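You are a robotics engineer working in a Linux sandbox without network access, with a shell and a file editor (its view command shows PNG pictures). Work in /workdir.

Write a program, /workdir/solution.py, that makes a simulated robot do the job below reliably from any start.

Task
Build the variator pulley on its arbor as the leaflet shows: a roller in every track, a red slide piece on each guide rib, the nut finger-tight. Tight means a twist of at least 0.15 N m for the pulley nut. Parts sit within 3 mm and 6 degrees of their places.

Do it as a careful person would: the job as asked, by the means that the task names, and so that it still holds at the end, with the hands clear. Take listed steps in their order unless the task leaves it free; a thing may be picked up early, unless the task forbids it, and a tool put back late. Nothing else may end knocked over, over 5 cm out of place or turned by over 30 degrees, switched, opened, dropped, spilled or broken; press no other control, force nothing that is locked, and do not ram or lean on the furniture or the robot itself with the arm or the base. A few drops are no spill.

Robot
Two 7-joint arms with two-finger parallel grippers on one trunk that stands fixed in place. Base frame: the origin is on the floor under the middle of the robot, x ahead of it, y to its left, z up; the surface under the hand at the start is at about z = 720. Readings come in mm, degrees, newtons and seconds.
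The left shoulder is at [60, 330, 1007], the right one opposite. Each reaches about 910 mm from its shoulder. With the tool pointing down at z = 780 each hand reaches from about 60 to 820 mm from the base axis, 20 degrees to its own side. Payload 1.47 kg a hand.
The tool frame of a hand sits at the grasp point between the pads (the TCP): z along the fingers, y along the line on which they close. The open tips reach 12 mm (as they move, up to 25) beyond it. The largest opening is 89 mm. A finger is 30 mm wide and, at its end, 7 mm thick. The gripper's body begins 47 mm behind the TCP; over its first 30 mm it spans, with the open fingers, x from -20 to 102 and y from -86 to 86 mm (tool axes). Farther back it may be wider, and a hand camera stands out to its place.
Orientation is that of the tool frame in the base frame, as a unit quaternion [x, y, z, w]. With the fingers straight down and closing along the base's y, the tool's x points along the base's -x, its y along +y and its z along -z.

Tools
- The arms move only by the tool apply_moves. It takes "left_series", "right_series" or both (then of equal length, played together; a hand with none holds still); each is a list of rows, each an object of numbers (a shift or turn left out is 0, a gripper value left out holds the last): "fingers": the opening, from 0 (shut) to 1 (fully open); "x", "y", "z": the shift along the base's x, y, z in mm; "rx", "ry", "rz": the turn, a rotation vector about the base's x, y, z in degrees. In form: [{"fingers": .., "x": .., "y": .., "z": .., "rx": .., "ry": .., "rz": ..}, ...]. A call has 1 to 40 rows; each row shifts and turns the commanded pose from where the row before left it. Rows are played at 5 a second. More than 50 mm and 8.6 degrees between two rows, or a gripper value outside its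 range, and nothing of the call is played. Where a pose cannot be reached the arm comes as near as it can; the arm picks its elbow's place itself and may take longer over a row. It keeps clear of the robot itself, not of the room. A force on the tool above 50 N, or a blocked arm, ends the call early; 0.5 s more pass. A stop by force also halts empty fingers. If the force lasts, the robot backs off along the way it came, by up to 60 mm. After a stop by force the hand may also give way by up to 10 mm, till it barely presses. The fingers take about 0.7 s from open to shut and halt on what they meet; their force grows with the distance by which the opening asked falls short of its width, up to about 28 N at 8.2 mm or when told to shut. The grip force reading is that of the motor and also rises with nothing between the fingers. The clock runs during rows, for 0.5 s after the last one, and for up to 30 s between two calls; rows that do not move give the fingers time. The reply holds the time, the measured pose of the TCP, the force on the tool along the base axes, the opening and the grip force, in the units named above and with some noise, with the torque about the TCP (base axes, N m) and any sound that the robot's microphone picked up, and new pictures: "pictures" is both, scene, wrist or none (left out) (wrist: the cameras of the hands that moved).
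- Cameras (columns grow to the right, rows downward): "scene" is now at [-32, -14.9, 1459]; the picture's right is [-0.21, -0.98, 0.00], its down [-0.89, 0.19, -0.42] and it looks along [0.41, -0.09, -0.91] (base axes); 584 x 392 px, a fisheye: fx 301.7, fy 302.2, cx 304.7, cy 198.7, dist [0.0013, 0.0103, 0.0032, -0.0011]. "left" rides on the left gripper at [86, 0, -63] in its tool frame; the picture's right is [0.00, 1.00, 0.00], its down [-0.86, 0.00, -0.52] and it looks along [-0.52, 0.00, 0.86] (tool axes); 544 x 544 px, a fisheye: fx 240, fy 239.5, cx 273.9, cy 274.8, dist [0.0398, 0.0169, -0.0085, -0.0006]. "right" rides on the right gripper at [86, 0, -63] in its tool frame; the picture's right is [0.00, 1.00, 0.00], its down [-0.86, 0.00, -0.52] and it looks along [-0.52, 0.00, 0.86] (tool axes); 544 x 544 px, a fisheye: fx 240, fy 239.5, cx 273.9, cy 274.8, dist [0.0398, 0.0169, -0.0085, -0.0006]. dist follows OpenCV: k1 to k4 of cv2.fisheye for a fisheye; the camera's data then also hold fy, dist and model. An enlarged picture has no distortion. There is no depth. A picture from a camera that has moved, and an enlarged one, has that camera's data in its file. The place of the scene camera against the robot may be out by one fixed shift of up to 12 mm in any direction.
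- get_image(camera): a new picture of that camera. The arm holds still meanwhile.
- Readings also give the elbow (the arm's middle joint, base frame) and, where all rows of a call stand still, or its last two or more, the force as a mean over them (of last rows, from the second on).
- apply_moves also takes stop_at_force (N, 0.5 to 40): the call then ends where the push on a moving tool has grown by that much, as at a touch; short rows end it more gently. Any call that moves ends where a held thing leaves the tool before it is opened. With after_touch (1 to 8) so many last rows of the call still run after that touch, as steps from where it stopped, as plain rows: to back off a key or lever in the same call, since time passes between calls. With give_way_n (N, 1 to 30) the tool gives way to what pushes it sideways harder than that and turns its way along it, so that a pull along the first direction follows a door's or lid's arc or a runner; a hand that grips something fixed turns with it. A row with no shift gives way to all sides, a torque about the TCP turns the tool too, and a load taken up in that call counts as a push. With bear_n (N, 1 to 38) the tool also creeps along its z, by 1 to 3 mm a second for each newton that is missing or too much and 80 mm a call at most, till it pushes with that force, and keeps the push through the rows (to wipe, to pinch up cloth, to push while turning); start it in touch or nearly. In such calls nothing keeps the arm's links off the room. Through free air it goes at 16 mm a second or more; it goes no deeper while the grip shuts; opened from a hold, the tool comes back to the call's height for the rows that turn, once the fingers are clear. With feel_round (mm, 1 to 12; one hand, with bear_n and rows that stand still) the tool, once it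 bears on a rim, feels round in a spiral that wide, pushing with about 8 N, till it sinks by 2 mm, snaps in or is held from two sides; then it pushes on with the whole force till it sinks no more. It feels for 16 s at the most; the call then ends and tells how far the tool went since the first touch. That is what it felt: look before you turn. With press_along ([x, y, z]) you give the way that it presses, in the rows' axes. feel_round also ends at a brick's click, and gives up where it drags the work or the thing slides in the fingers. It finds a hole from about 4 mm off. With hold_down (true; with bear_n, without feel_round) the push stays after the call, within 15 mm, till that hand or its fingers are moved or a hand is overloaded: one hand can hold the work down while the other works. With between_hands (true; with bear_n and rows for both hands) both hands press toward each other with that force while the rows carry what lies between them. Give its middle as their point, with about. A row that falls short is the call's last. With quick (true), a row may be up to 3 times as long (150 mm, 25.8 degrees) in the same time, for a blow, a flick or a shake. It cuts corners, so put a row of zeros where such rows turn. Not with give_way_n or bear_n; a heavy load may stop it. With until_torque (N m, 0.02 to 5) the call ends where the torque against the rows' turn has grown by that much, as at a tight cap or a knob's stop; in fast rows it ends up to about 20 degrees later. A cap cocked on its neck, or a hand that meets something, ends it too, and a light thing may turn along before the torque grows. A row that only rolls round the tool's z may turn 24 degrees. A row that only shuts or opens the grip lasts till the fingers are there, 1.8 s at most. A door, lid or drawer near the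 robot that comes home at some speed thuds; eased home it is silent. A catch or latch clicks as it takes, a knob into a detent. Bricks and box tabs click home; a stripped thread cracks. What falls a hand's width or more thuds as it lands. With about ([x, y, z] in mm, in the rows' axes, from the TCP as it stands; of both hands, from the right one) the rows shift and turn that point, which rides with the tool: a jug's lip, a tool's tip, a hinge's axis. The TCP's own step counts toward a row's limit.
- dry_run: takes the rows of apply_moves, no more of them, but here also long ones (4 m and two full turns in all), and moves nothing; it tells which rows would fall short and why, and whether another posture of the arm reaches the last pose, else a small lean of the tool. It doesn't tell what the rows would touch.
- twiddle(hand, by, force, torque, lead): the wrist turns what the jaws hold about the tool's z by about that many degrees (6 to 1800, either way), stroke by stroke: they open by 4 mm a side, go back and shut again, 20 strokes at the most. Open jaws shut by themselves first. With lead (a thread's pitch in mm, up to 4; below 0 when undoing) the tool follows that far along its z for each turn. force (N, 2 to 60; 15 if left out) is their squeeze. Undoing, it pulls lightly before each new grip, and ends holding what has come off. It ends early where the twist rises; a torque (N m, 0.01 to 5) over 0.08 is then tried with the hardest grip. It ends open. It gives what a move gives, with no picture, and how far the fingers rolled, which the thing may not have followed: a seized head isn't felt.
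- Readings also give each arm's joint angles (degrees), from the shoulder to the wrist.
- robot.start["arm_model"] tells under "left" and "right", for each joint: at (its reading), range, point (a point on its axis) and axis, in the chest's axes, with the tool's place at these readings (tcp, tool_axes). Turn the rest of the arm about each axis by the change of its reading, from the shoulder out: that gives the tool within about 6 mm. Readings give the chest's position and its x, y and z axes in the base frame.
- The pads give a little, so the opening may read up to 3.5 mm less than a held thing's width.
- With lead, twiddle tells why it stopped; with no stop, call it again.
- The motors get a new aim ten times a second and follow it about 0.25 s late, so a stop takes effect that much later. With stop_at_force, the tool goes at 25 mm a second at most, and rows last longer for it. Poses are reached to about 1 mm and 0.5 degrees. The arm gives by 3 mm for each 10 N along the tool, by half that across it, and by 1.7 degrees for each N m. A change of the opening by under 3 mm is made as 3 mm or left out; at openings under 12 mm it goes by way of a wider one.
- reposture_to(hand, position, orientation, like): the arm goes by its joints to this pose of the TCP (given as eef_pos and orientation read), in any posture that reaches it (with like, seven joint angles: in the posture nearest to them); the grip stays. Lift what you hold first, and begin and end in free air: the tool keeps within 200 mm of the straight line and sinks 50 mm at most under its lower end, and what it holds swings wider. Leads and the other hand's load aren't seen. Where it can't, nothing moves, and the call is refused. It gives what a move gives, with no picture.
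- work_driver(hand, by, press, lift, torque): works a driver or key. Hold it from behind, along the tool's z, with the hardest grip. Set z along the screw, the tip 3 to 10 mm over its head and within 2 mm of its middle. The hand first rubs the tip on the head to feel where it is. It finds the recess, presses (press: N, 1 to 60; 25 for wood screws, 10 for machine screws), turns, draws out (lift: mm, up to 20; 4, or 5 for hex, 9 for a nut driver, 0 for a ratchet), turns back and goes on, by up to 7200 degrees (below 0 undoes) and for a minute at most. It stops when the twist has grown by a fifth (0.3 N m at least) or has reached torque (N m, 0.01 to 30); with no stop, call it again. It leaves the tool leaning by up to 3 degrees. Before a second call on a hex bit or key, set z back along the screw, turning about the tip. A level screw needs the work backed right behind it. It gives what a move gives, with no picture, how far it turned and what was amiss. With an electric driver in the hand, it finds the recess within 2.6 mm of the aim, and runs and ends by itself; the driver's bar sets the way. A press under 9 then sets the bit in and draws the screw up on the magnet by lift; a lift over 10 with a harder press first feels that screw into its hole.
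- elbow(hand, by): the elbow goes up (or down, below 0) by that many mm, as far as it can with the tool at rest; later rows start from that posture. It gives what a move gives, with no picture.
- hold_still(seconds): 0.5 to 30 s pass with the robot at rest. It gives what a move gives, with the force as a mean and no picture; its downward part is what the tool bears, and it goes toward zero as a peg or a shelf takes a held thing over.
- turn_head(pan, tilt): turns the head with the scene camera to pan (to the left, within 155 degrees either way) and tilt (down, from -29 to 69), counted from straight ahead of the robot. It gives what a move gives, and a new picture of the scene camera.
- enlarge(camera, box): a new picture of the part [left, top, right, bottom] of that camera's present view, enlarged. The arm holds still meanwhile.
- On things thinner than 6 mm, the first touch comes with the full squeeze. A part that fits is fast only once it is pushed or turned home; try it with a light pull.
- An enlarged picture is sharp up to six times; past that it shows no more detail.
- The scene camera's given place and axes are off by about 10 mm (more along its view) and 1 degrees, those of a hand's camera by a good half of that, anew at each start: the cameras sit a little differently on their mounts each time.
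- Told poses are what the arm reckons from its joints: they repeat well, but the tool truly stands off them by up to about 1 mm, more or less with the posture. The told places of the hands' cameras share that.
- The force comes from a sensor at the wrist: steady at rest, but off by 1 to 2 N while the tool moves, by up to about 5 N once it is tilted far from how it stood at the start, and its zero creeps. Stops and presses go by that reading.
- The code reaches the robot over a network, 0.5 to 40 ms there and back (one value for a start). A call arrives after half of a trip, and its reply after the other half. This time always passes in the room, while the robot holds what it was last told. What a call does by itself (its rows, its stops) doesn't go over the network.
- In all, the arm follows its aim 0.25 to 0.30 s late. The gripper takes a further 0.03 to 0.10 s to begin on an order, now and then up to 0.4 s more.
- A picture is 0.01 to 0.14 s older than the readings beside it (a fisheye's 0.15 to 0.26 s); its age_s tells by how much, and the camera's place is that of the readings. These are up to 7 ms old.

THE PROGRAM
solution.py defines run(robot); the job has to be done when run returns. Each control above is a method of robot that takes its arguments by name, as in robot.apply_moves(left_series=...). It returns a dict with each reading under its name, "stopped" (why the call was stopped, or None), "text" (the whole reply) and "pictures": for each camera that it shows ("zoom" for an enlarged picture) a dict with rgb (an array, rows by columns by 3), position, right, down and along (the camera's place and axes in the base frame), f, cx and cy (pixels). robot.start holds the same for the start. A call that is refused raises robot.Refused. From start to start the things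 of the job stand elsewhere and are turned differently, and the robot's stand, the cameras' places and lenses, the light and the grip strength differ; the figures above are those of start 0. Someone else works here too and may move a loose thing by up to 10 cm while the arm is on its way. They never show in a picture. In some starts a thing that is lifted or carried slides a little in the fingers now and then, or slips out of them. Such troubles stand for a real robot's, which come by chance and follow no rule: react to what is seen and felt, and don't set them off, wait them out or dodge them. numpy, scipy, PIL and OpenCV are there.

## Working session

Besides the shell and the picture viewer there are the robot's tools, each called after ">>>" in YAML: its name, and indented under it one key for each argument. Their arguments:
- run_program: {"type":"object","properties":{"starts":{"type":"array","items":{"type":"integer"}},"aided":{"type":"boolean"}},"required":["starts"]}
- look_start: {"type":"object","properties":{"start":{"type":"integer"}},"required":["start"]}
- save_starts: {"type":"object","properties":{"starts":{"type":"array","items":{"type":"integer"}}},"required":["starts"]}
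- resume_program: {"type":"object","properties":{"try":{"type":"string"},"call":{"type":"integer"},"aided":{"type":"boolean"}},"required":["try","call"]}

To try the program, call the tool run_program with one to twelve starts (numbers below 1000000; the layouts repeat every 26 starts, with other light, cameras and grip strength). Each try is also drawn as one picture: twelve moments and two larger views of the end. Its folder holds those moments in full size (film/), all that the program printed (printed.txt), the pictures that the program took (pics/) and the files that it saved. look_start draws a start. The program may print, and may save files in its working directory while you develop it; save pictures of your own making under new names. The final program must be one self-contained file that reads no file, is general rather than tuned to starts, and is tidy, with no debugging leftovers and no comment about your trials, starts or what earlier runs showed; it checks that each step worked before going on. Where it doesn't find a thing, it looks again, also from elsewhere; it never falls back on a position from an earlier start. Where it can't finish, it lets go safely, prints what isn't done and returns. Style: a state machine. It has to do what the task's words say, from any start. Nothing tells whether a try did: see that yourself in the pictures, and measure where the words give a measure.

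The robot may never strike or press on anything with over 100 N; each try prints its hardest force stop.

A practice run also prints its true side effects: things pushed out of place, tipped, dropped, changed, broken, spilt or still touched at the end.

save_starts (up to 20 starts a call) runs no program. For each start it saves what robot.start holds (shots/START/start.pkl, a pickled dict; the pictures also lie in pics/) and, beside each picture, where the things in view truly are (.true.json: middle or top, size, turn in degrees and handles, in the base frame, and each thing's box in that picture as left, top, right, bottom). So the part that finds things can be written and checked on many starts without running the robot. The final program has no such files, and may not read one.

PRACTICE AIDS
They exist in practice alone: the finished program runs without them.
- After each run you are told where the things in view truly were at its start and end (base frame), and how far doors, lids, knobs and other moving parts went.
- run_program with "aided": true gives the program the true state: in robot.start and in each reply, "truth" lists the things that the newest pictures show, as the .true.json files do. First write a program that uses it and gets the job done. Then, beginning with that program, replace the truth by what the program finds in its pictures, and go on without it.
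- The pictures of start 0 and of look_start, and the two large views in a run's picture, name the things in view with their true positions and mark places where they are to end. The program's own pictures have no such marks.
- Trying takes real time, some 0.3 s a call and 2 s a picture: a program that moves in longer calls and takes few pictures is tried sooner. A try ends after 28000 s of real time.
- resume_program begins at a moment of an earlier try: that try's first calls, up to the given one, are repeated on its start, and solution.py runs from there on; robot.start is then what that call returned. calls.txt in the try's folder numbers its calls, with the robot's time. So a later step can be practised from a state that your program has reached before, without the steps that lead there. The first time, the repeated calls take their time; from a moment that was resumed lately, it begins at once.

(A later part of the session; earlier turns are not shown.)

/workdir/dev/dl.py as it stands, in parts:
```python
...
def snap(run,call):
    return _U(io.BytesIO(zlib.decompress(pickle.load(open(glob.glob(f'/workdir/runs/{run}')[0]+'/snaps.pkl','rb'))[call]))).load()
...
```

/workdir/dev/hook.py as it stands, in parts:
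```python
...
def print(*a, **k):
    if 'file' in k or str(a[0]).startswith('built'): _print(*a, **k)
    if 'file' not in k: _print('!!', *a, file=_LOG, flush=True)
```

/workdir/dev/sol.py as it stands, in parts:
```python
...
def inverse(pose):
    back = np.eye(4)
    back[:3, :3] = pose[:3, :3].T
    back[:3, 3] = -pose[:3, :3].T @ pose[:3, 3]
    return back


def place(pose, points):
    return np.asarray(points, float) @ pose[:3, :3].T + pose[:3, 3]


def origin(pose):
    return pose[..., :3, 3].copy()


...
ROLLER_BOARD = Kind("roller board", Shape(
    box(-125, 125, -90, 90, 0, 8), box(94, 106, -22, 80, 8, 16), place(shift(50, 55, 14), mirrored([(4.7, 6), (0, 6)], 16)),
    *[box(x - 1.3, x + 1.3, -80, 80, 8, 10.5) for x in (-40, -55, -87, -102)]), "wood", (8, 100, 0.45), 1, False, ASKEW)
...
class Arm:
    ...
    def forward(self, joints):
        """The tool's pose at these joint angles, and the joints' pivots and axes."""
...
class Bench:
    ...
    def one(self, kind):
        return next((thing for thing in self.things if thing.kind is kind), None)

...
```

>>> run_program:
  starts: [105,107,108,110,111,112,113,114,117,118,119,120]

```text
start 105: the program ran to its end; ended at 850 s after 531 calls; force stops 4, the hardest at 92 N; side effects: engine is still touched; picture: runs/030_start105/film.png
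truly, at the start (base frame, mm): pulley arbor middle [655.0, 135.0, 769.0], turned -116.0 degrees; pulley washer middle [757.0, -34.0, 737.0], turned -96.0 degrees; pulley washer middle [751.0, -89.0, 737.0], turned -96.0 degrees; steel sleeve middle [544.0, -168.0, 735.0], turned -66.0 degrees; sliding pulley middle [595.0, 342.0, 749.0], turned 54.0 degrees; roller weight middle [754.0, 0.0, 736.0], turned 100.0 degrees; roller weight middle [507.0, -59.0, 726.0], turned 156.0 degrees; roller weight middle [679.0, 0.0, 736.0], turned -137.0 degrees; roller weight middle [556.0, -84.0, 737.0], turned 126.0 degrees; roller weight middle [624.0, -120.0, 736.0], turned -18.0 degrees; roller weight middle [623.0, 12.0, 736.0], turned 152.0 degrees; slide piece middle [758.0, -195.0, 725.0], turned -11.0 degrees; slide piece middle [710.0, -155.0, 736.0], turned -23.0 degrees; slide piece middle [651.0, -70.0, 736.0], turned 158.0 degrees; ramp plate middle [751.0, 348.0, 741.0], turned -93.0 degrees; pulley nut middle [694.0, -85.0, 734.0], turned 31.0 degrees
truly, at the end (base frame, mm): pulley arbor middle [655.0, 135.0, 769.0], turned -116.0 degrees; pulley washer middle [757.0, -34.0, 737.0], turned -96.0 degrees; pulley washer middle [655.0, 136.0, 762.0], turned -108.0 degrees; steel sleeve middle [655.0, 135.0, 778.0], turned 23.0 degrees; sliding pulley middle [655.0, 135.0, 778.0], turned 1.0 degrees; roller weight middle [666.0, 155.0, 779.0], turned -29.0 degrees; roller weight middle [667.0, 115.0, 779.0], turned -148.0 degrees; roller weight middle [643.0, 155.0, 779.0], turned -148.0 degrees; roller weight middle [679.0, 136.0, 779.0], turned 91.0 degrees; roller weight middle [644.0, 114.0, 779.0], turned -30.0 degrees; roller weight middle [632.0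, 134.0, 779.0], turned -89.0 degrees; slide piece middle [684.0, -225.0, 726.0], turned -72.0 degrees; slide piece middle [654.0, 175.0, 789.0], turned 92.0 degrees; slide piece middle [691.0, 116.0, 789.0], turned -28.0 degrees; ramp plate middle [751.0, 348.0, 741.0], turned -93.0 degrees; pulley nut middle [694.0, -85.0, 734.0], turned 31.0 degrees
built 11

start 107: the program ran to its end; ended at 1229 s after 686 calls; force stops 0; side effects: none; picture: runs/030_start107/film.png
truly, at the start (base frame, mm): pulley arbor middle [669.0, 101.0, 769.0], turned -82.0 degrees; pulley washer middle [785.0, -51.0, 737.0], turned -84.0 degrees; pulley washer middle [791.0, -106.0, 737.0], turned -84.0 degrees; steel sleeve middle [671.0, -147.0, 743.0], turned 83.0 degrees; sliding pulley middle [562.0, 286.0, 748.0], turned 90.0 degrees; roller weight middle [795.0, 8.0, 726.0], turned -87.0 degrees; roller weight middle [618.0, -156.0, 736.0], turned -66.0 degrees; roller weight middle [642.0, -109.0, 736.0], turned -84.0 degrees; roller weight middle [623.0, -228.0, 726.0], turned 112.0 degrees; roller weight middle [748.0, -103.0, 736.0], turned -137.0 degrees; roller weight middle [599.0, -40.0, 736.0], turned -172.0 degrees; slide piece middle [743.0, -138.0, 736.0], turned 110.0 degrees; slide piece middle [552.0, -81.0, 725.0], turned 24.0 degrees; slide piece middle [833.0, -170.0, 728.0], turned -6.0 degrees; ramp plate middle [726.0, 292.0, 741.0], turned -103.0 degrees; pulley nut middle [562.0, -128.0, 732.0], turned -127.0 degrees
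truly, at the end (base frame, mm): pulley arbor middle [669.0, 101.0, 769.0], turned -82.0 degrees; pulley washer middle [669.0, 100.0, 800.0], turned -82.0 degrees; pulley washer middle [669.0, 100.0, 762.0], turned -110.0 degrees; steel sleeve middle [670.0, 101.0, 778.0], turned -35.0 degrees; sliding pulley middle [669.0, 101.0, 778.0], turned 159.0 degrees; roller weight middle [651.0, 86.0, 779.0], turned -51.0 degrees; roller weight middle [666.0, 124.0, 779.0], turned -171.0 degrees; roller weight middle [691.0, 92.0, 779.0], turned 69.0 degrees; roller weight middle [687.0, 116.0, 779.0], turned 129.0 degrees; roller weight middle [647.0, 109.0, 779.0], turned -111.0 degrees; slide piece middle [709.0, 108.0, 789.0], turned 10.0 degrees; slide piece middle [644.0, 132.0, 789.0], turned 128.0 degrees; slide piece middle [655.0, 63.0, 789.0], turned -111.0 degrees; ramp plate middle [669.0, 101.0, 793.0], turned 159.0 degrees; pulley nut middle [669.0, 101.0, 807.0], turned -62.0 degrees; plaster flake middle [362.0, 615.0, 721.0], turned -34.0 degrees
built 15

start 108: the program ran to its end; ended at 1127 s after 657 calls; force stops 0; side effects: none; picture: runs/030_start108/film.png
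truly, at the start (base frame, mm): pulley arbor middle [646.0, 136.0, 769.0], turned -93.0 degrees; pulley washer middle [727.0, -47.0, 737.0], turned -96.0 degrees; pulley washer middle [721.0, -102.0, 737.0], turned -96.0 degrees; steel sleeve middle [469.0, -90.0, 730.0], turned 83.0 degrees; sliding pulley middle [547.0, 368.0, 751.0], turned -41.0 degrees; roller weight middle [529.0, -55.0, 737.0], turned -38.0 degrees; roller weight middle [475.0, -166.0, 728.0], turned -17.0 degrees; roller weight middle [588.0, 49.0, 728.0], turned 46.0 degrees; roller weight middle [622.0, -101.0, 736.0], turned -10.0 degrees; roller weight middle [751.0, -153.0, 728.0], turned 98.0 degrees; roller weight middle [666.0, -77.0, 736.0], turned 22.0 degrees; slide piece middle [608.0, -191.0, 728.0], turned 40.0 degrees; slide piece middle [663.0, -106.0, 736.0], turned -175.0 degrees; slide piece middle [691.0, 12.0, 726.0], turned 10.0 degrees; ramp plate middle [680.0, 327.0, 741.0], turned -121.0 degrees; pulley nut middle [726.0, -197.0, 733.0], turned -136.0 degrees
truly, at the end (base frame, mm): pulley arbor middle [646.0, 136.0, 769.0], turned -93.0 degrees; pulley washer middle [645.0, 136.0, 762.0], turned -122.0 degrees; pulley washer middle [645.0, 136.0, 800.0], turned -141.0 degrees; steel sleeve middle [645.0, 136.0, 778.0], turned -160.0 degrees; sliding pulley middle [645.0, 136.0, 778.0], turned -92.0 degrees; roller weight middle [665.0, 124.0, 779.0], turned 59.0 degrees; roller weight middle [644.0, 112.0, 779.0], turned -2.0 degrees; roller weight middle [646.0, 159.0, 779.0], turned -2.0 degrees; roller weight middle [625.0, 148.0, 779.0], turned 58.0 degrees; roller weight middle [666.0, 147.0, 779.0], turned 118.0 degrees; slide piece middle [624.0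, 102.0, 789.0], turned -121.0 degrees; slide piece middle [685.0, 135.0, 789.0], turned -2.0 degrees; slide piece middle [626.0, 172.0, 789.0], turned 119.0 degrees; ramp plate middle [645.0, 136.0, 793.0], turned 28.0 degrees; pulley nut middle [646.0, 136.0, 807.0], turned 46.0 degrees; cover bolt middle [747.0, -461.0, 916.0], turned 79.0 degrees
built 15

start 110: the program ran to its end; ended at 1193 s after 762 calls; force stops 0; side effects: none; picture: runs/030_start110/film.png
truly, at the start (base frame, mm): pulley arbor middle [698.0, -27.0, 769.0], turned -13.0 degrees; pulley washer middle [771.0, -211.0, 737.0], turned -101.0 degrees; pulley washer middle [760.0, -265.0, 737.0], turned -101.0 degrees; steel sleeve middle [612.0, -244.0, 745.0], turned -127.0 degrees; sliding pulley middle [620.0, 268.0, 740.0], turned -33.0 degrees; roller weight middle [519.0, -268.0, 728.0], turned 7.0 degrees; roller weight middle [607.0, -176.0, 736.0], turned 172.0 degrees; roller weight middle [495.0, -166.0, 728.0], turned 107.0 degrees; roller weight middle [628.0, -134.0, 726.0], turned -169.0 degrees; roller weight middle [679.0, -232.0, 736.0], turned 146.0 degrees; roller weight middle [558.0, -291.0, 737.0], turned 59.0 degrees; slide piece middle [644.0, -263.0, 736.0], turned -86.0 degrees; slide piece middle [775.0, -360.0, 728.0], turned 71.0 degrees; slide piece middle [569.0, -236.0, 738.0], turned 122.0 degrees; ramp plate middle [800.0, 170.0, 741.0], turned -110.0 degrees; pulley nut middle [559.0, -127.0, 731.0], turned -86.0 degrees
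truly, at the end (base frame, mm): pulley arbor middle [668.0, -40.0, 769.0], turned -17.0 degrees; pulley washer middle [668.0, -40.0, 800.0], turned -76.0 degrees; steel sleeve middle [668.0, -40.0, 778.0], turned 75.0 degrees; sliding pulley middle [668.0, -41.0, 778.0], turned -137.0 degrees; roller weight middle [684.0, -24.0, 779.0], turned -47.0 degrees; roller weight middle [645.0, -34.0, 779.0], turned 73.0 degrees; roller weight middle [690.0, -48.0, 779.0], turned -107.0 degrees; roller weight middle [672.0, -64.0, 779.0], turned -167.0 degrees; roller weight middle [650.0, -56.0, 779.0], turned 133.0 degrees; roller weight middle [662.0, -18.0, 779.0], turned 13.0 degrees; slide piece middle [680.0, -2.0, 789.0], turned 73.0 degrees; slide piece middle [695.0, -70.0, 789.0], turned -48.0 degrees; slide piece middle [629.0, -50.0, 789.0], turned -167.0 degrees; ramp plate middle [668.0, -40.0, 793.0], turned -138.0 degrees; pulley nut middle [668.0, -40.0, 807.0], turned 123.0 degrees; plaster flake middle [572.0, 552.0, 721.0], turned -51.0 degrees
built 15

start 111: the program ran to its end; ended at 1016 s after 600 calls; force stops 1, the hardest at 50 N; side effects: none; picture: runs/030_start111/film.png
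truly, at the start (base frame, mm): pulley arbor middle [697.0, -95.0, 769.0], turned 141.0 degrees; steel sleeve middle [595.0, -394.0, 730.0], turned 165.0 degrees; sliding pulley middle [645.0, 145.0, 744.0], turned 103.0 degrees; roller weight middle [756.0, -360.0, 728.0], turned -83.0 degrees; roller weight middle [545.0, -242.0, 737.0], turned -78.0 degrees; roller weight middle [498.0, -370.0, 726.0], turned -40.0 degrees; roller weight middle [552.0, -298.0, 736.0], turned 77.0 degrees; roller weight middle [632.0, -294.0, 736.0], turned -93.0 degrees; roller weight middle [690.0, -301.0, 736.0], turned 160.0 degrees; slide piece middle [555.0, -352.0, 737.0], turned 7.0 degrees; slide piece middle [524.0, -281.0, 738.0], turned 72.0 degrees; slide piece middle [709.0, -366.0, 736.0], turned 81.0 degrees; ramp plate middle [818.0, 177.0, 741.0], turned -80.0 degrees; pulley nut middle [662.0, -379.0, 734.0], turned 85.0 degrees; cover bolt middle [710.0, -668.0, 916.0], turned 72.0 degrees; oil filler plug middle [725.0, -654.0, 1005.0], turned -103.0 degrees
truly, at the end (base frame, mm): pulley arbor middle [696.0, -95.0, 769.0], turned 141.0 degrees; pulley washer middle [697.0, -95.0, 800.0], turned 140.0 degrees; steel sleeve middle [697.0, -95.0, 778.0], turned 46.0 degrees; sliding pulley middle [697.0, -95.0, 778.0], turned 24.0 degrees; roller weight middle [719.0, -86.0, 779.0], turned -66.0 degrees; roller weight middle [694.0, -119.0, 779.0], turned -6.0 degrees; roller weight middle [678.0, -81.0, 779.0], turned -126.0 degrees; roller weight middle [716.0, -109.0, 779.0], turned -126.0 degrees; roller weight middle [700.0, -72.0, 779.0], turned 174.0 degrees; roller weight middle [676.0, -106.0, 779.0], turned 114.0 degrees; slide piece middle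 [680.0, -59.0, 789.0], turned 114.0 degrees; slide piece middle [737.0, -100.0, 789.0], turned -6.0 degrees; slide piece middle [673.0, -128.0, 789.0], turned -126.0 degrees; ramp plate middle [697.0, -95.0, 793.0], turned -96.0 degrees; pulley nut middle [696.0, -95.0, 807.0], turned -139.0 degrees; plaster flake middle [569.0, 514.0, 721.0], turned -53.0 degrees
built 15

start 112: the program ran to its end; ended at 1113 s after 626 calls; force stops 0; side effects: none; picture: runs/030_start112/film.png
truly, at the start (base frame, mm): pulley arbor middle [702.0, 160.0, 769.0], turned -128.0 degrees; pulley washer middle [738.0, 6.0, 737.0], turned -84.0 degrees; pulley washer middle [744.0, -48.0, 737.0], turned -84.0 degrees; steel sleeve middle [521.0, 35.0, 730.0], turned -176.0 degrees; sliding pulley middle [457.0, 324.0, 738.0], turned -165.0 degrees; roller weight middle [595.0, -32.0, 737.0], turned -151.0 degrees; roller weight middle [613.0, -152.0, 736.0], turned -93.0 degrees; roller weight middle [624.0, -166.0, 728.0], turned 150.0 degrees; roller weight middle [554.0, -119.0, 737.0], turned -148.0 degrees; roller weight middle [572.0, 12.0, 736.0], turned -81.0 degrees; roller weight middle [770.0, -111.0, 736.0], turned 100.0 degrees; slide piece middle [515.0, -27.0, 736.0], turned -174.0 degrees; slide piece middle [676.0, -38.0, 736.0], turned 128.0 degrees; slide piece middle [755.0, -163.0, 725.0], turned -12.0 degrees; ramp plate middle [666.0, 356.0, 741.0], turned -84.0 degrees; pulley nut middle [703.0, -138.0, 734.0], turned -54.0 degrees
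truly, at the end (base frame, mm): pulley arbor middle [702.0, 160.0, 769.0], turned -128.0 degrees; pulley washer middle [703.0, 160.0, 801.0], turned -126.0 degrees; pulley washer middle [702.0, 161.0, 762.0], turned -159.0 degrees; steel sleeve middle [702.0, 161.0, 778.0], turned 89.0 degrees; sliding pulley middle [702.0, 161.0, 778.0], turned 115.0 degrees; roller weight middle [679.0, 162.0, 779.0], turned -95.0 degrees; roller weight middle [726.0, 159.0, 779.0], turned 85.0 degrees; roller weight middle [693.0, 182.0, 779.0], turned -155.0 degrees; roller weight middle [689.0, 141.0, 779.0], turned -35.0 degrees; roller weight middle [712.0, 139.0, 779.0], turned 26.0 degrees; slide piece middle [666.0, 143.0, 789.0], turned -155.0 degrees; slide piece middle [735.0, 137.0, 789.0], turned -37.0 degrees; slide piece middle [706.0, 201.0, 789.0], turned 86.0 degrees; ramp plate middle [703.0, 160.0, 793.0], turned 115.0 degrees; pulley nut middle [702.0, 160.0, 808.0], turned -154.0 degrees; pulley board middle [602.0, 349.0, 728.0], turned -84.0 degrees
built 15

start 113: the program ran to its end; ended at 1118 s after 628 calls; force stops 0; side effects: none; picture: runs/030_start113/film.png
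truly, at the start (base frame, mm): pulley arbor middle [685.0, 208.0, 769.0], turned -162.0 degrees; pulley washer middle [748.0, 45.0, 737.0], turned -97.0 degrees; pulley washer middle [741.0, -9.0, 737.0], turned -97.0 degrees; steel sleeve middle [750.0, -73.0, 743.0], turned 29.0 degrees; sliding pulley middle [597.0, 438.0, 744.0], turned 121.0 degrees; roller weight middle [599.0, 53.0, 737.0], turned -38.0 degrees; roller weight middle [594.0, -11.0, 737.0], turned -69.0 degrees; roller weight middle [631.0, 59.0, 736.0], turned 21.0 degrees; roller weight middle [504.0, -22.0, 728.0], turned -15.0 degrees; roller weight middle [675.0, 26.0, 736.0], turned 121.0 degrees; roller weight middle [644.0, -30.0, 736.0], turned 86.0 degrees; slide piece middle [514.0, 89.0, 725.0], turned -133.0 degrees; slide piece middle [679.0, 57.0, 736.0], turned 53.0 degrees; slide piece middle [588.0, 100.0, 736.0], turned 78.0 degrees; ramp plate middle [770.0, 418.0, 741.0], turned -96.0 degrees; pulley nut middle [582.0, -92.0, 730.0], turned -28.0 degrees
truly, at the end (base frame, mm): pulley arbor middle [685.0, 208.0, 769.0], turned -162.0 degrees; pulley washer middle [685.0, 208.0, 800.0], turned -18.0 degrees; pulley washer middle [684.0, 209.0, 762.0], turned 82.0 degrees; steel sleeve middle [685.0, 208.0, 778.0], turned 92.0 degrees; sliding pulley middle [684.0, 208.0, 778.0], turned -42.0 degrees; roller weight middle [690.0, 231.0, 779.0], turned 168.0 degrees; roller weight middle [702.0, 192.0, 779.0], turned -132.0 degrees; roller weight middle [707.0, 215.0, 779.0], turned 108.0 degrees; roller weight middle [680.0, 185.0, 779.0], turned -12.0 degrees; roller weight middle [662.0, 201.0, 779.0], turned -72.0 degrees; roller weight middle [667.0, 224.0,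 779.0], turned 48.0 degrees; slide piece middle [711.0, 238.0, 789.0], turned 50.0 degrees; slide piece middle [698.0, 170.0, 789.0], turned -71.0 degrees; slide piece middle [645.0, 216.0, 789.0], turned 169.0 degrees; ramp plate middle [684.0, 208.0, 793.0], turned -42.0 degrees; pulley nut middle [685.0, 208.0, 807.0], turned 98.0 degrees
built 15

start 114: the program ran to its end; ended at 572 s after 398 calls; force stops 0; side effects: none; picture: runs/030_start114/film.png
truly, at the start (base frame, mm): pulley arbor middle [676.0, 181.0, 769.0], turned 6.0 degrees; pulley washer middle [705.0, 18.0, 737.0], turned -89.0 degrees; pulley washer middle [706.0, -37.0, 737.0], turned -89.0 degrees; steel sleeve middle [562.0, -98.0, 745.0], turned 67.0 degrees; sliding pulley middle [537.0, 464.0, 745.0], turned 145.0 degrees; roller weight middle [535.0, -4.0, 736.0], turned 6.0 degrees; roller weight middle [573.0, -149.0, 726.0], turned 145.0 degrees; roller weight middle [454.0, -69.0, 726.0], turned -71.0 degrees; roller weight middle [745.0, -17.0, 728.0], turned 113.0 degrees; roller weight middle [653.0, -138.0, 728.0], turned 161.0 degrees; roller weight middle [744.0, -117.0, 728.0], turned -164.0 degrees; slide piece middle [573.0, -60.0, 738.0], turned 33.0 degrees; slide piece middle [598.0, 17.0, 736.0], turned 97.0 degrees; slide piece middle [701.0, -75.0, 736.0], turned 134.0 degrees; ramp plate middle [691.0, 379.0, 741.0], turned -107.0 degrees; pulley nut middle [628.0, -34.0, 734.0], turned -164.0 degrees
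truly, at the end (base frame, mm): pulley arbor middle [676.0, 181.0, 769.0], turned 6.0 degrees; pulley washer middle [705.0, 18.0, 737.0], turned -89.0 degrees; pulley washer middle [675.0, 181.0, 762.0], turned 130.0 degrees; steel sleeve middle [676.0, 180.0, 778.0], turned 66.0 degrees; sliding pulley middle [676.0, 180.0, 778.0], turned -114.0 degrees; roller weight middle [535.0, -4.0, 736.0], turned 6.0 degrees; roller weight middle [573.0, -149.0, 726.0], turned 145.0 degrees; roller weight middle [454.0, -69.0, 726.0], turned -71.0 degrees; roller weight middle [745.0, -17.0, 728.0], turned 113.0 degrees; roller weight middle [653.0, -138.0, 728.0], turned 161.0 degrees; roller weight middle [744.0, -117.0, 728.0], turned -164.0 degrees; slide piece middle [573.0, -60.0, 738.0], turned 33.0 degrees; slide piece middle [598.0, 17.0, 736.0], turned 97.0 degrees; slide piece middle [701.0, -75.0, 736.0], turned 134.0 degrees; ramp plate middle [691.0, 379.0, 741.0], turned -107.0 degrees; pulley nut middle [628.0, -34.0, 734.0], turned -164.0 degrees
built 2

start 117: the program ran to its end; ended at 1086 s after 663 calls; force stops 0; side effects: none; picture: runs/030_start117/film.png
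truly, at the start (base frame, mm): pulley arbor middle [682.0, 347.0, 769.0], turned 88.0 degrees; pulley washer middle [757.0, 184.0, 737.0], turned -79.0 degrees; pulley washer middle [767.0, 130.0, 737.0], turned -79.0 degrees; steel sleeve middle [727.0, 88.0, 743.0], turned -163.0 degrees; sliding pulley middle [461.0, 448.0, 739.0], turned 79.0 degrees; roller weight middle [591.0, 48.0, 738.0], turned 174.0 degrees; roller weight middle [697.0, 135.0, 736.0], turned 64.0 degrees; roller weight middle [718.0, 16.0, 728.0], turned 104.0 degrees; roller weight middle [492.0, 51.0, 728.0], turned 94.0 degrees; roller weight middle [537.0, 203.0, 728.0], turned -175.0 degrees; roller weight middle [520.0, 117.0, 726.0], turned 11.0 degrees; slide piece middle [609.0, 226.0, 726.0], turned 175.0 degrees; slide piece middle [698.0, 43.0, 736.0], turned 5.0 degrees; slide piece middle [644.0, 141.0, 736.0], turned -81.0 degrees; ramp plate middle [656.0, 527.0, 741.0], turned -79.0 degrees; pulley nut middle [777.0, 73.0, 734.0], turned 44.0 degrees
truly, at the end (base frame, mm): pulley arbor middle [682.0, 347.0, 769.0], turned 88.0 degrees; pulley washer middle [681.0, 346.0, 800.0], turned -104.0 degrees; pulley washer middle [681.0, 346.0, 762.0], turned 59.0 degrees; sliding pulley middle [682.0, 347.0, 778.0], turned -153.0 degrees; roller weight middle [681.0, 323.0, 779.0], turned -3.0 degrees; roller weight middle [702.0, 333.0, 779.0], turned 57.0 degrees; roller weight middle [661.0, 336.0, 779.0], turned 117.0 degrees; roller weight middle [684.0, 370.0, 779.0], turned -3.0 degrees; roller weight middle [703.0, 358.0, 779.0], turned -63.0 degrees; roller weight middle [663.0, 360.0, 779.0], turned 57.0 degrees; slide piece middle [700.0, 310.0, 789.0],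 turned -63.0 degrees; slide piece middle [642.0, 349.0, 789.0], turned 176.0 degrees; slide piece middle [704.0, 380.0, 789.0], turned 56.0 degrees; ramp plate middle [682.0, 347.0, 793.0], turned -153.0 degrees; pulley nut middle [682.0, 347.0, 807.0], turned 108.0 degrees; pulley board middle [593.0, 515.0, 728.0], turned -79.0 degrees
built 15

start 118: the program ran to its end; ended at 1124 s after 655 calls; force stops 0; side effects: none; picture: runs/030_start118/film.png
truly, at the start (base frame, mm): pulley arbor middle [720.0, -56.0, 769.0], turned -71.0 degrees; pulley washer middle [758.0, -214.0, 737.0], turned -96.0 degrees; pulley washer middle [752.0, -269.0, 737.0], turned -96.0 degrees; steel sleeve middle [736.0, -386.0, 730.0], turned 174.0 degrees; sliding pulley middle [632.0, 253.0, 744.0], turned 171.0 degrees; roller weight middle [701.0, -377.0, 728.0], turned 91.0 degrees; roller weight middle [508.0, -274.0, 726.0], turned -38.0 degrees; roller weight middle [779.0, -379.0, 728.0], turned 150.0 degrees; roller weight middle [596.0, -208.0, 737.0], turned 172.0 degrees; roller weight middle [737.0, -329.0, 736.0], turned 143.0 degrees; roller weight middle [511.0, -344.0, 728.0], turned 124.0 degrees; slide piece middle [541.0, -160.0, 736.0], turned -159.0 degrees; slide piece middle [590.0, -260.0, 738.0], turned -151.0 degrees; slide piece middle [772.0, -313.0, 736.0], turned 171.0 degrees; ramp plate middle [757.0, 131.0, 741.0], turned -103.0 degrees; pulley nut middle [611.0, -307.0, 737.0], turned 154.0 degrees
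truly, at the end (base frame, mm): pulley arbor middle [681.0, -67.0, 769.0], turned -70.0 degrees; pulley washer middle [682.0, -67.0, 800.0], turned 109.0 degrees; steel sleeve middle [682.0, -67.0, 778.0], turned 5.0 degrees; sliding pulley middle [682.0, -66.0, 778.0], turned 44.0 degrees; roller weight middle [676.0, -43.0, 779.0], turned 14.0 degrees; roller weight middle [705.0, -72.0, 779.0], turned 74.0 degrees; roller weight middle [699.0, -50.0, 779.0], turned 134.0 degrees; roller weight middle [665.0, -82.0, 779.0], turned 134.0 degrees; roller weight middle [659.0, -60.0, 779.0], turned 74.0 degrees; roller weight middle [688.0, -89.0, 779.0], turned 14.0 degrees; slide piece middle [670.0, -105.0, 789.0], turned -107.0 degrees; slide piece middle [654.0, -37.0, 789.0], turned 133.0 degrees; slide piece middle [722.0, -57.0, 789.0], turned 12.0 degrees; ramp plate middle [681.0, -66.0, 793.0], turned -78.0 degrees; pulley nut middle [681.0, -67.0, 807.0], turned 68.0 degrees; plaster flake middle [505.0, 527.0, 721.0], turned -47.0 degrees
built 15

start 119: the program ran to its end; ended at 1031 s after 604 calls; force stops 0; side effects: none; picture: runs/030_start119/film.png
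truly, at the start (base frame, mm): pulley arbor middle [620.0, 230.0, 769.0], turned -78.0 degrees; pulley washer middle [690.0, 68.0, 737.0], turned -88.0 degrees; pulley washer middle [691.0, 13.0, 737.0], turned -88.0 degrees; steel sleeve middle [443.0, 10.0, 730.0], turned -85.0 degrees; sliding pulley middle [465.0, 427.0, 748.0], turned -23.0 degrees; roller weight middle [643.0, -10.0, 736.0], turned -23.0 degrees; roller weight middle [683.0, -60.0, 736.0], turned -93.0 degrees; roller weight middle [542.0, 25.0, 737.0], turned 20.0 degrees; roller weight middle [573.0, -47.0, 736.0], turned -50.0 degrees; roller weight middle [465.0, -98.0, 728.0], turned -136.0 degrees; roller weight middle [511.0, 27.0, 737.0], turned 25.0 degrees; slide piece middle [573.0, 32.0, 736.0], turned 45.0 degrees; slide piece middle [700.0, 122.0, 725.0], turned -114.0 degrees; slide piece middle [449.0, 85.0, 725.0], turned -79.0 degrees; ramp plate middle [621.0, 412.0, 741.0], turned -92.0 degrees; pulley nut middle [555.0, 111.0, 726.0], turned -53.0 degrees
truly, at the end (base frame, mm): pulley arbor middle [620.0, 230.0, 769.0], turned -78.0 degrees; pulley washer middle [619.0, 230.0, 800.0], turned 174.0 degrees; pulley washer middle [620.0, 230.0, 762.0], turned -151.0 degrees; steel sleeve middle [619.0, 230.0, 778.0], turned 6.0 degrees; sliding pulley middle [619.0, 230.0, 778.0], turned -82.0 degrees; roller weight middle [623.0, 207.0, 779.0], turned 8.0 degrees; roller weight middle [597.0, 239.0, 779.0], turned -112.0 degrees; roller weight middle [616.0, 253.0, 779.0], turned 8.0 degrees; roller weight middle [600.0, 216.0, 779.0], turned -52.0 degrees; roller weight middle [641.0, 221.0, 779.0], turned -112.0 degrees; roller weight middle [638.0, 244.0, 779.0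], turned 128.0 degrees; slide piece middle [659.0, 236.0, 789.0], turned 8.0 degrees; slide piece middle [594.0, 262.0, 789.0], turned 128.0 degrees; slide piece middle [604.0, 192.0, 789.0], turned -112.0 degrees; ramp plate middle [620.0, 230.0, 793.0], turned 158.0 degrees; pulley nut middle [620.0, 230.0, 807.0], turned -58.0 degrees
built 15

start 120: the program ran to its end; ended at 970 s after 574 calls; force stops 0; side effects: none; picture: runs/030_start120/film.png
truly, at the start (base frame, mm): pulley arbor middle [585.0, 55.0, 769.0], turned -19.0 degrees; pulley washer middle [712.0, -92.0, 737.0], turned -87.0 degrees; pulley washer middle [714.0, -147.0, 737.0], turned -87.0 degrees; steel sleeve middle [633.0, -202.0, 743.0], turned -116.0 degrees; sliding pulley middle [450.0, 267.0, 739.0], turned -95.0 degrees; roller weight middle [491.0, -157.0, 736.0], turned 96.0 degrees; roller weight middle [616.0, -119.0, 736.0], turned 8.0 degrees; roller weight middle [612.0, -157.0, 736.0], turned 88.0 degrees; roller weight middle [687.0, 13.0, 728.0], turned -166.0 degrees; roller weight middle [493.0, -187.0, 736.0], turned 34.0 degrees; roller weight middle [752.0, -132.0, 728.0], turned 10.0 degrees; slide piece middle [521.0, -244.0, 736.0], turned -3.0 degrees; slide piece middle [540.0, -73.0, 736.0], turned 52.0 degrees; slide piece middle [594.0, -74.0, 736.0], turned -161.0 degrees; ramp plate middle [658.0, 280.0, 741.0], turned -82.0 degrees; pulley nut middle [704.0, -219.0, 734.0], turned -136.0 degrees
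truly, at the end (base frame, mm): pulley arbor middle [585.0, 55.0, 769.0], turned -19.0 degrees; pulley washer middle [585.0, 55.0, 762.0], turned -134.0 degrees; pulley washer middle [714.0, -147.0, 737.0], turned -87.0 degrees; steel sleeve middle [585.0, 55.0, 778.0], turned -120.0 degrees; sliding pulley middle [584.0, 55.0, 778.0], turned -16.0 degrees; roller weight middle [607.0, 49.0, 779.0], turned 74.0 degrees; roller weight middle [562.0, 62.0, 779.0], turned 74.0 degrees; roller weight middle [578.0, 78.0, 779.0], turned 16.0 degrees; roller weight middle [567.0, 39.0, 779.0], turned -46.0 degrees; roller weight middle [590.0, 33.0, 779.0], turned -166.0 degrees; slide piece middle [521.0, -244.0, 736.0], turned -3.0 degrees; slide piece middle [540.0, -73.0, 736.0], turned 52.0 degrees; slide piece middle [594.0, -74.0, 736.0], turned -161.0 degrees; ramp plate middle [658.0, 280.0, 741.0], turned -82.0 degrees; pulley nut middle [704.0, -219.0, 734.0], turned -136.0 degrees; plaster flake middle [333.0, 600.0, 721.0], turned -37.0 degrees
built 8
```

```bash
cd /workdir; dev/sm 030
```

```text
030_start105 RECOVER slide piece 11 call 531 clock 849.8 real 1158
    451 seat 11 pick:  in row 4 (right hand): the force on the tool passed its limit at 65 N (the readings are 
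    467 seat 11 pick:  in row 2 (right hand): the force on the tool passed its limit at 72 N (the readings are 
    483 seat 11 pick:  in row 2 (right hand): the force on the tool passed its limit at 76 N (the readings are 
    499 seat 11 pick:  in row 3 (right hand): the force on the tool passed its limit at 92 N (the readings are 
    520 seat 11 pick:  in row 3 (right hand): the arm was blocked (hand on something outside)
    528 seat 11 recover: the right arm stopped: it fell short
030_start107 WITHDRAW None call 684 clock 1223.4 real 1862
030_start108 WITHDRAW None call 655 clock 1118.2 real 1758
    167 seat 3 check: the roller is 1.4 mm and 7 degrees off its place
    257 seat 6 aim:  in row 9 (left hand): the held thing left the tool
030_start110 WITHDRAW None call 760 clock 1189.1 real 1836
    258 seat 6 pick: the fingers stand 0.0 mm apart instead of 13
030_start111 WITHDRAW None call 598 clock 1011.5 real 1565
    80 seat 1 plan:  in row 4 (right hand): the force on the tool passed its limit at 50 N (the readings are 
    186 seat 4 pick: the fingers stand 0.0 mm apart instead of 13
    442 seat 11 pick: a finger met something on the way down
030_start112 WITHDRAW None call 624 clock 1105.9 real 1700
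030_start113 WITHDRAW None call 626 clock 1112.7 real 1785
030_start114 RECOVER sliding pulley 2 call 398 clock 571.7 real 662
    120 seat 2 aim: the fingers stand 0.0 mm apart instead of 31.15
    129 seat 2 plan: no sliding pulley is to be found
    271 seat 2 plan: no sliding pulley is to be found
030_start117 WITHDRAW None call 661 clock 1080.5 real 1687
030_start118 WITHDRAW None call 653 clock 1118.6 real 1798
030_start119 WITHDRAW None call 602 clock 1026.4 real 1705
030_start120 RECOVER roller 8 call 574 clock 969.5 real 1154
    342 seat 8 check: the roller is 0.3 mm and 7 degrees off its place
    400 seat 8 nudge: no roller is to be found
```

```bash
cd /workdir; dev/lg 030_start105 435 452 | grep -v '^track' | cut -c1-200; dev/mv 030_start105 448 452 J | cut -c1-330; echo; dev/lg 030_start111 70 82 | grep -v '^track' | cut -c1-200;  dev/mv 030_start111 78 81 J | cut -c1-330; ls runs/030_start105/film; dev/py <<'E'
for r,c in (('030_start105',451),('030_start111',80)):
    j=snap(r,c); b=j.bench.one(ROLLER_BOARD); print(ps(b.pose), place(inverse(b.pose),origin(j.arm.pose)), place(inverse(b.pose),j.arm.forward(j.arm.joints)[1]))
E
```

```text
== CHECK slide piece 10 call 436 clock 658.8 v96 v97
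sight slide piece [653.4 174.8 788.9] tilt 1.4 yaw 90.9 d[-0.23 0.47 0.10] r[-1.1 -0.8 -0.7] score 0.54
== PLAN slide piece 11 call 443 clock 665.0 v98 v99
locate slide piece [ 759. -195. 732.] [757.9 -196.9 725.5] tilt 88.6 yaw 73.9 score 0.73
plan right slide piece w 13 STAGE pick [758.5 -207.7 750.0] spin -88 lean 9@95 put [433.9 22.4 747.3] spin -60 lean 63@-60 part in tool [-7.02 0. 25.86]
== PICK slide piece 11 call 451 clock 676.9
!! pick: the right arm stopped: stopped in row 4 (right hand): the force on the tool passed its limit at 65 N (the readings are from after the stop); the commanded pose is now the measured one
449 675.9 right {rows=4,sum=[125.4,-36.6,42.1,-0.0,-0.0,0.0],f=[]} -> [779.8,-207.2,874.0] [0.1,-0.5,-0.6] [0.04,0.0,0.04] 88.7 0.1 [1.9,43.9,10.8,76.5,-10.2,40.6,120.3]
450 676.9 hold_still right {seconds=0.5} -> [779.8,-207.3,873.9] [0.0,-0.3,-0.6] [0.01,-0.02,0.04] 88.7 0.0 [1.9,43.9,10.8,76.5,-10.2,40.5,120.2]
452 687.7 reposture_to right  -> [480.2,-260.2,966.0] [0.0,-0.1,-0.3] [0.0,0.02,0.01] 88.7 0.0 [5.6,-7.9,3.6,125.8,0.7,62.2,113.8]


== CHECK washer 0 call 73 clock 96.0 v22 v23
sight washer [697.8 -94.7 762.7] tilt 1.0 yaw 141.5 d[-0.22 -0.52 -0.23] r[-0.6 0.6 0.1] score 1.09
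== PLAN steel sleeve 1 call 80 clock 102.3
78 101.3 right {rows=4,sum=[46.6,-131.2,0.3,0.0,-0.0,0.1],f=[]} -> [703.4,-166.8,913.6] [-0.4,0.3,-0.2] [-0.05,-0.06,-0.01] 88.8 0.1 [18.2,43.0,-6.7,64.0,4.7,73.2,-7.5]
79 102.3 hold_still right {seconds=0.5} -> [703.3,-166.5,913.3] [-0.6,0.4,0.0] [-0.05,-0.08,-0.01] 88.8 0.0 [18.3,43.0,-6.6,64.1,4.6,73.2,-7.4]
81 104.7 right {rows=4,sum=[-84.1,-150.1,-49.8,0.0,-0.0,-0.1],f=[]} -> [620.2,-315.7,862.9] [-0.6,0.1,-0.2] [-0.01,-0.09,-0.01] 88.8 0.0 [9.7,23.7,-9.3,103.7,4.5,53.0,-21.0]
00_0s.png
01_36s.png
02_58s.png
03_99s.png
04_167s.png
05_213s.png
06_292s.png
07_361s.png
08_500s.png
09_688s.png
10_763s.png
11_850s.png
[650.6 -78.9 720.1] tilt 0.2 yaw -6.5 [ 143.3  -112.53  153.73] [[-557.41 -315.97  288.68]
 [-557.41 -315.97  288.68]
 [-356.07 -285.77  499.31]
 [-320.76 -270.64  463.47]
 [  -2.61 -164.    360.06]
 [  -2.61 -164.    360.06]
 [  95.19 -127.62  294.47]]
[634.0 -286.1 720.0] tilt 0.2 yaw -13.2 [ 40.39 131.61 193.69] [[-548.53 -174.53  286.91]
 [-548.53 -174.53  286.91]
 [-377.91  -70.9   501.34]
 [-342.28  -56.05  465.84]
 [ -28.32   99.23  440.64]
 [ -28.32   99.23  440.64]
 [  40.33  131.9   343.61]]
```

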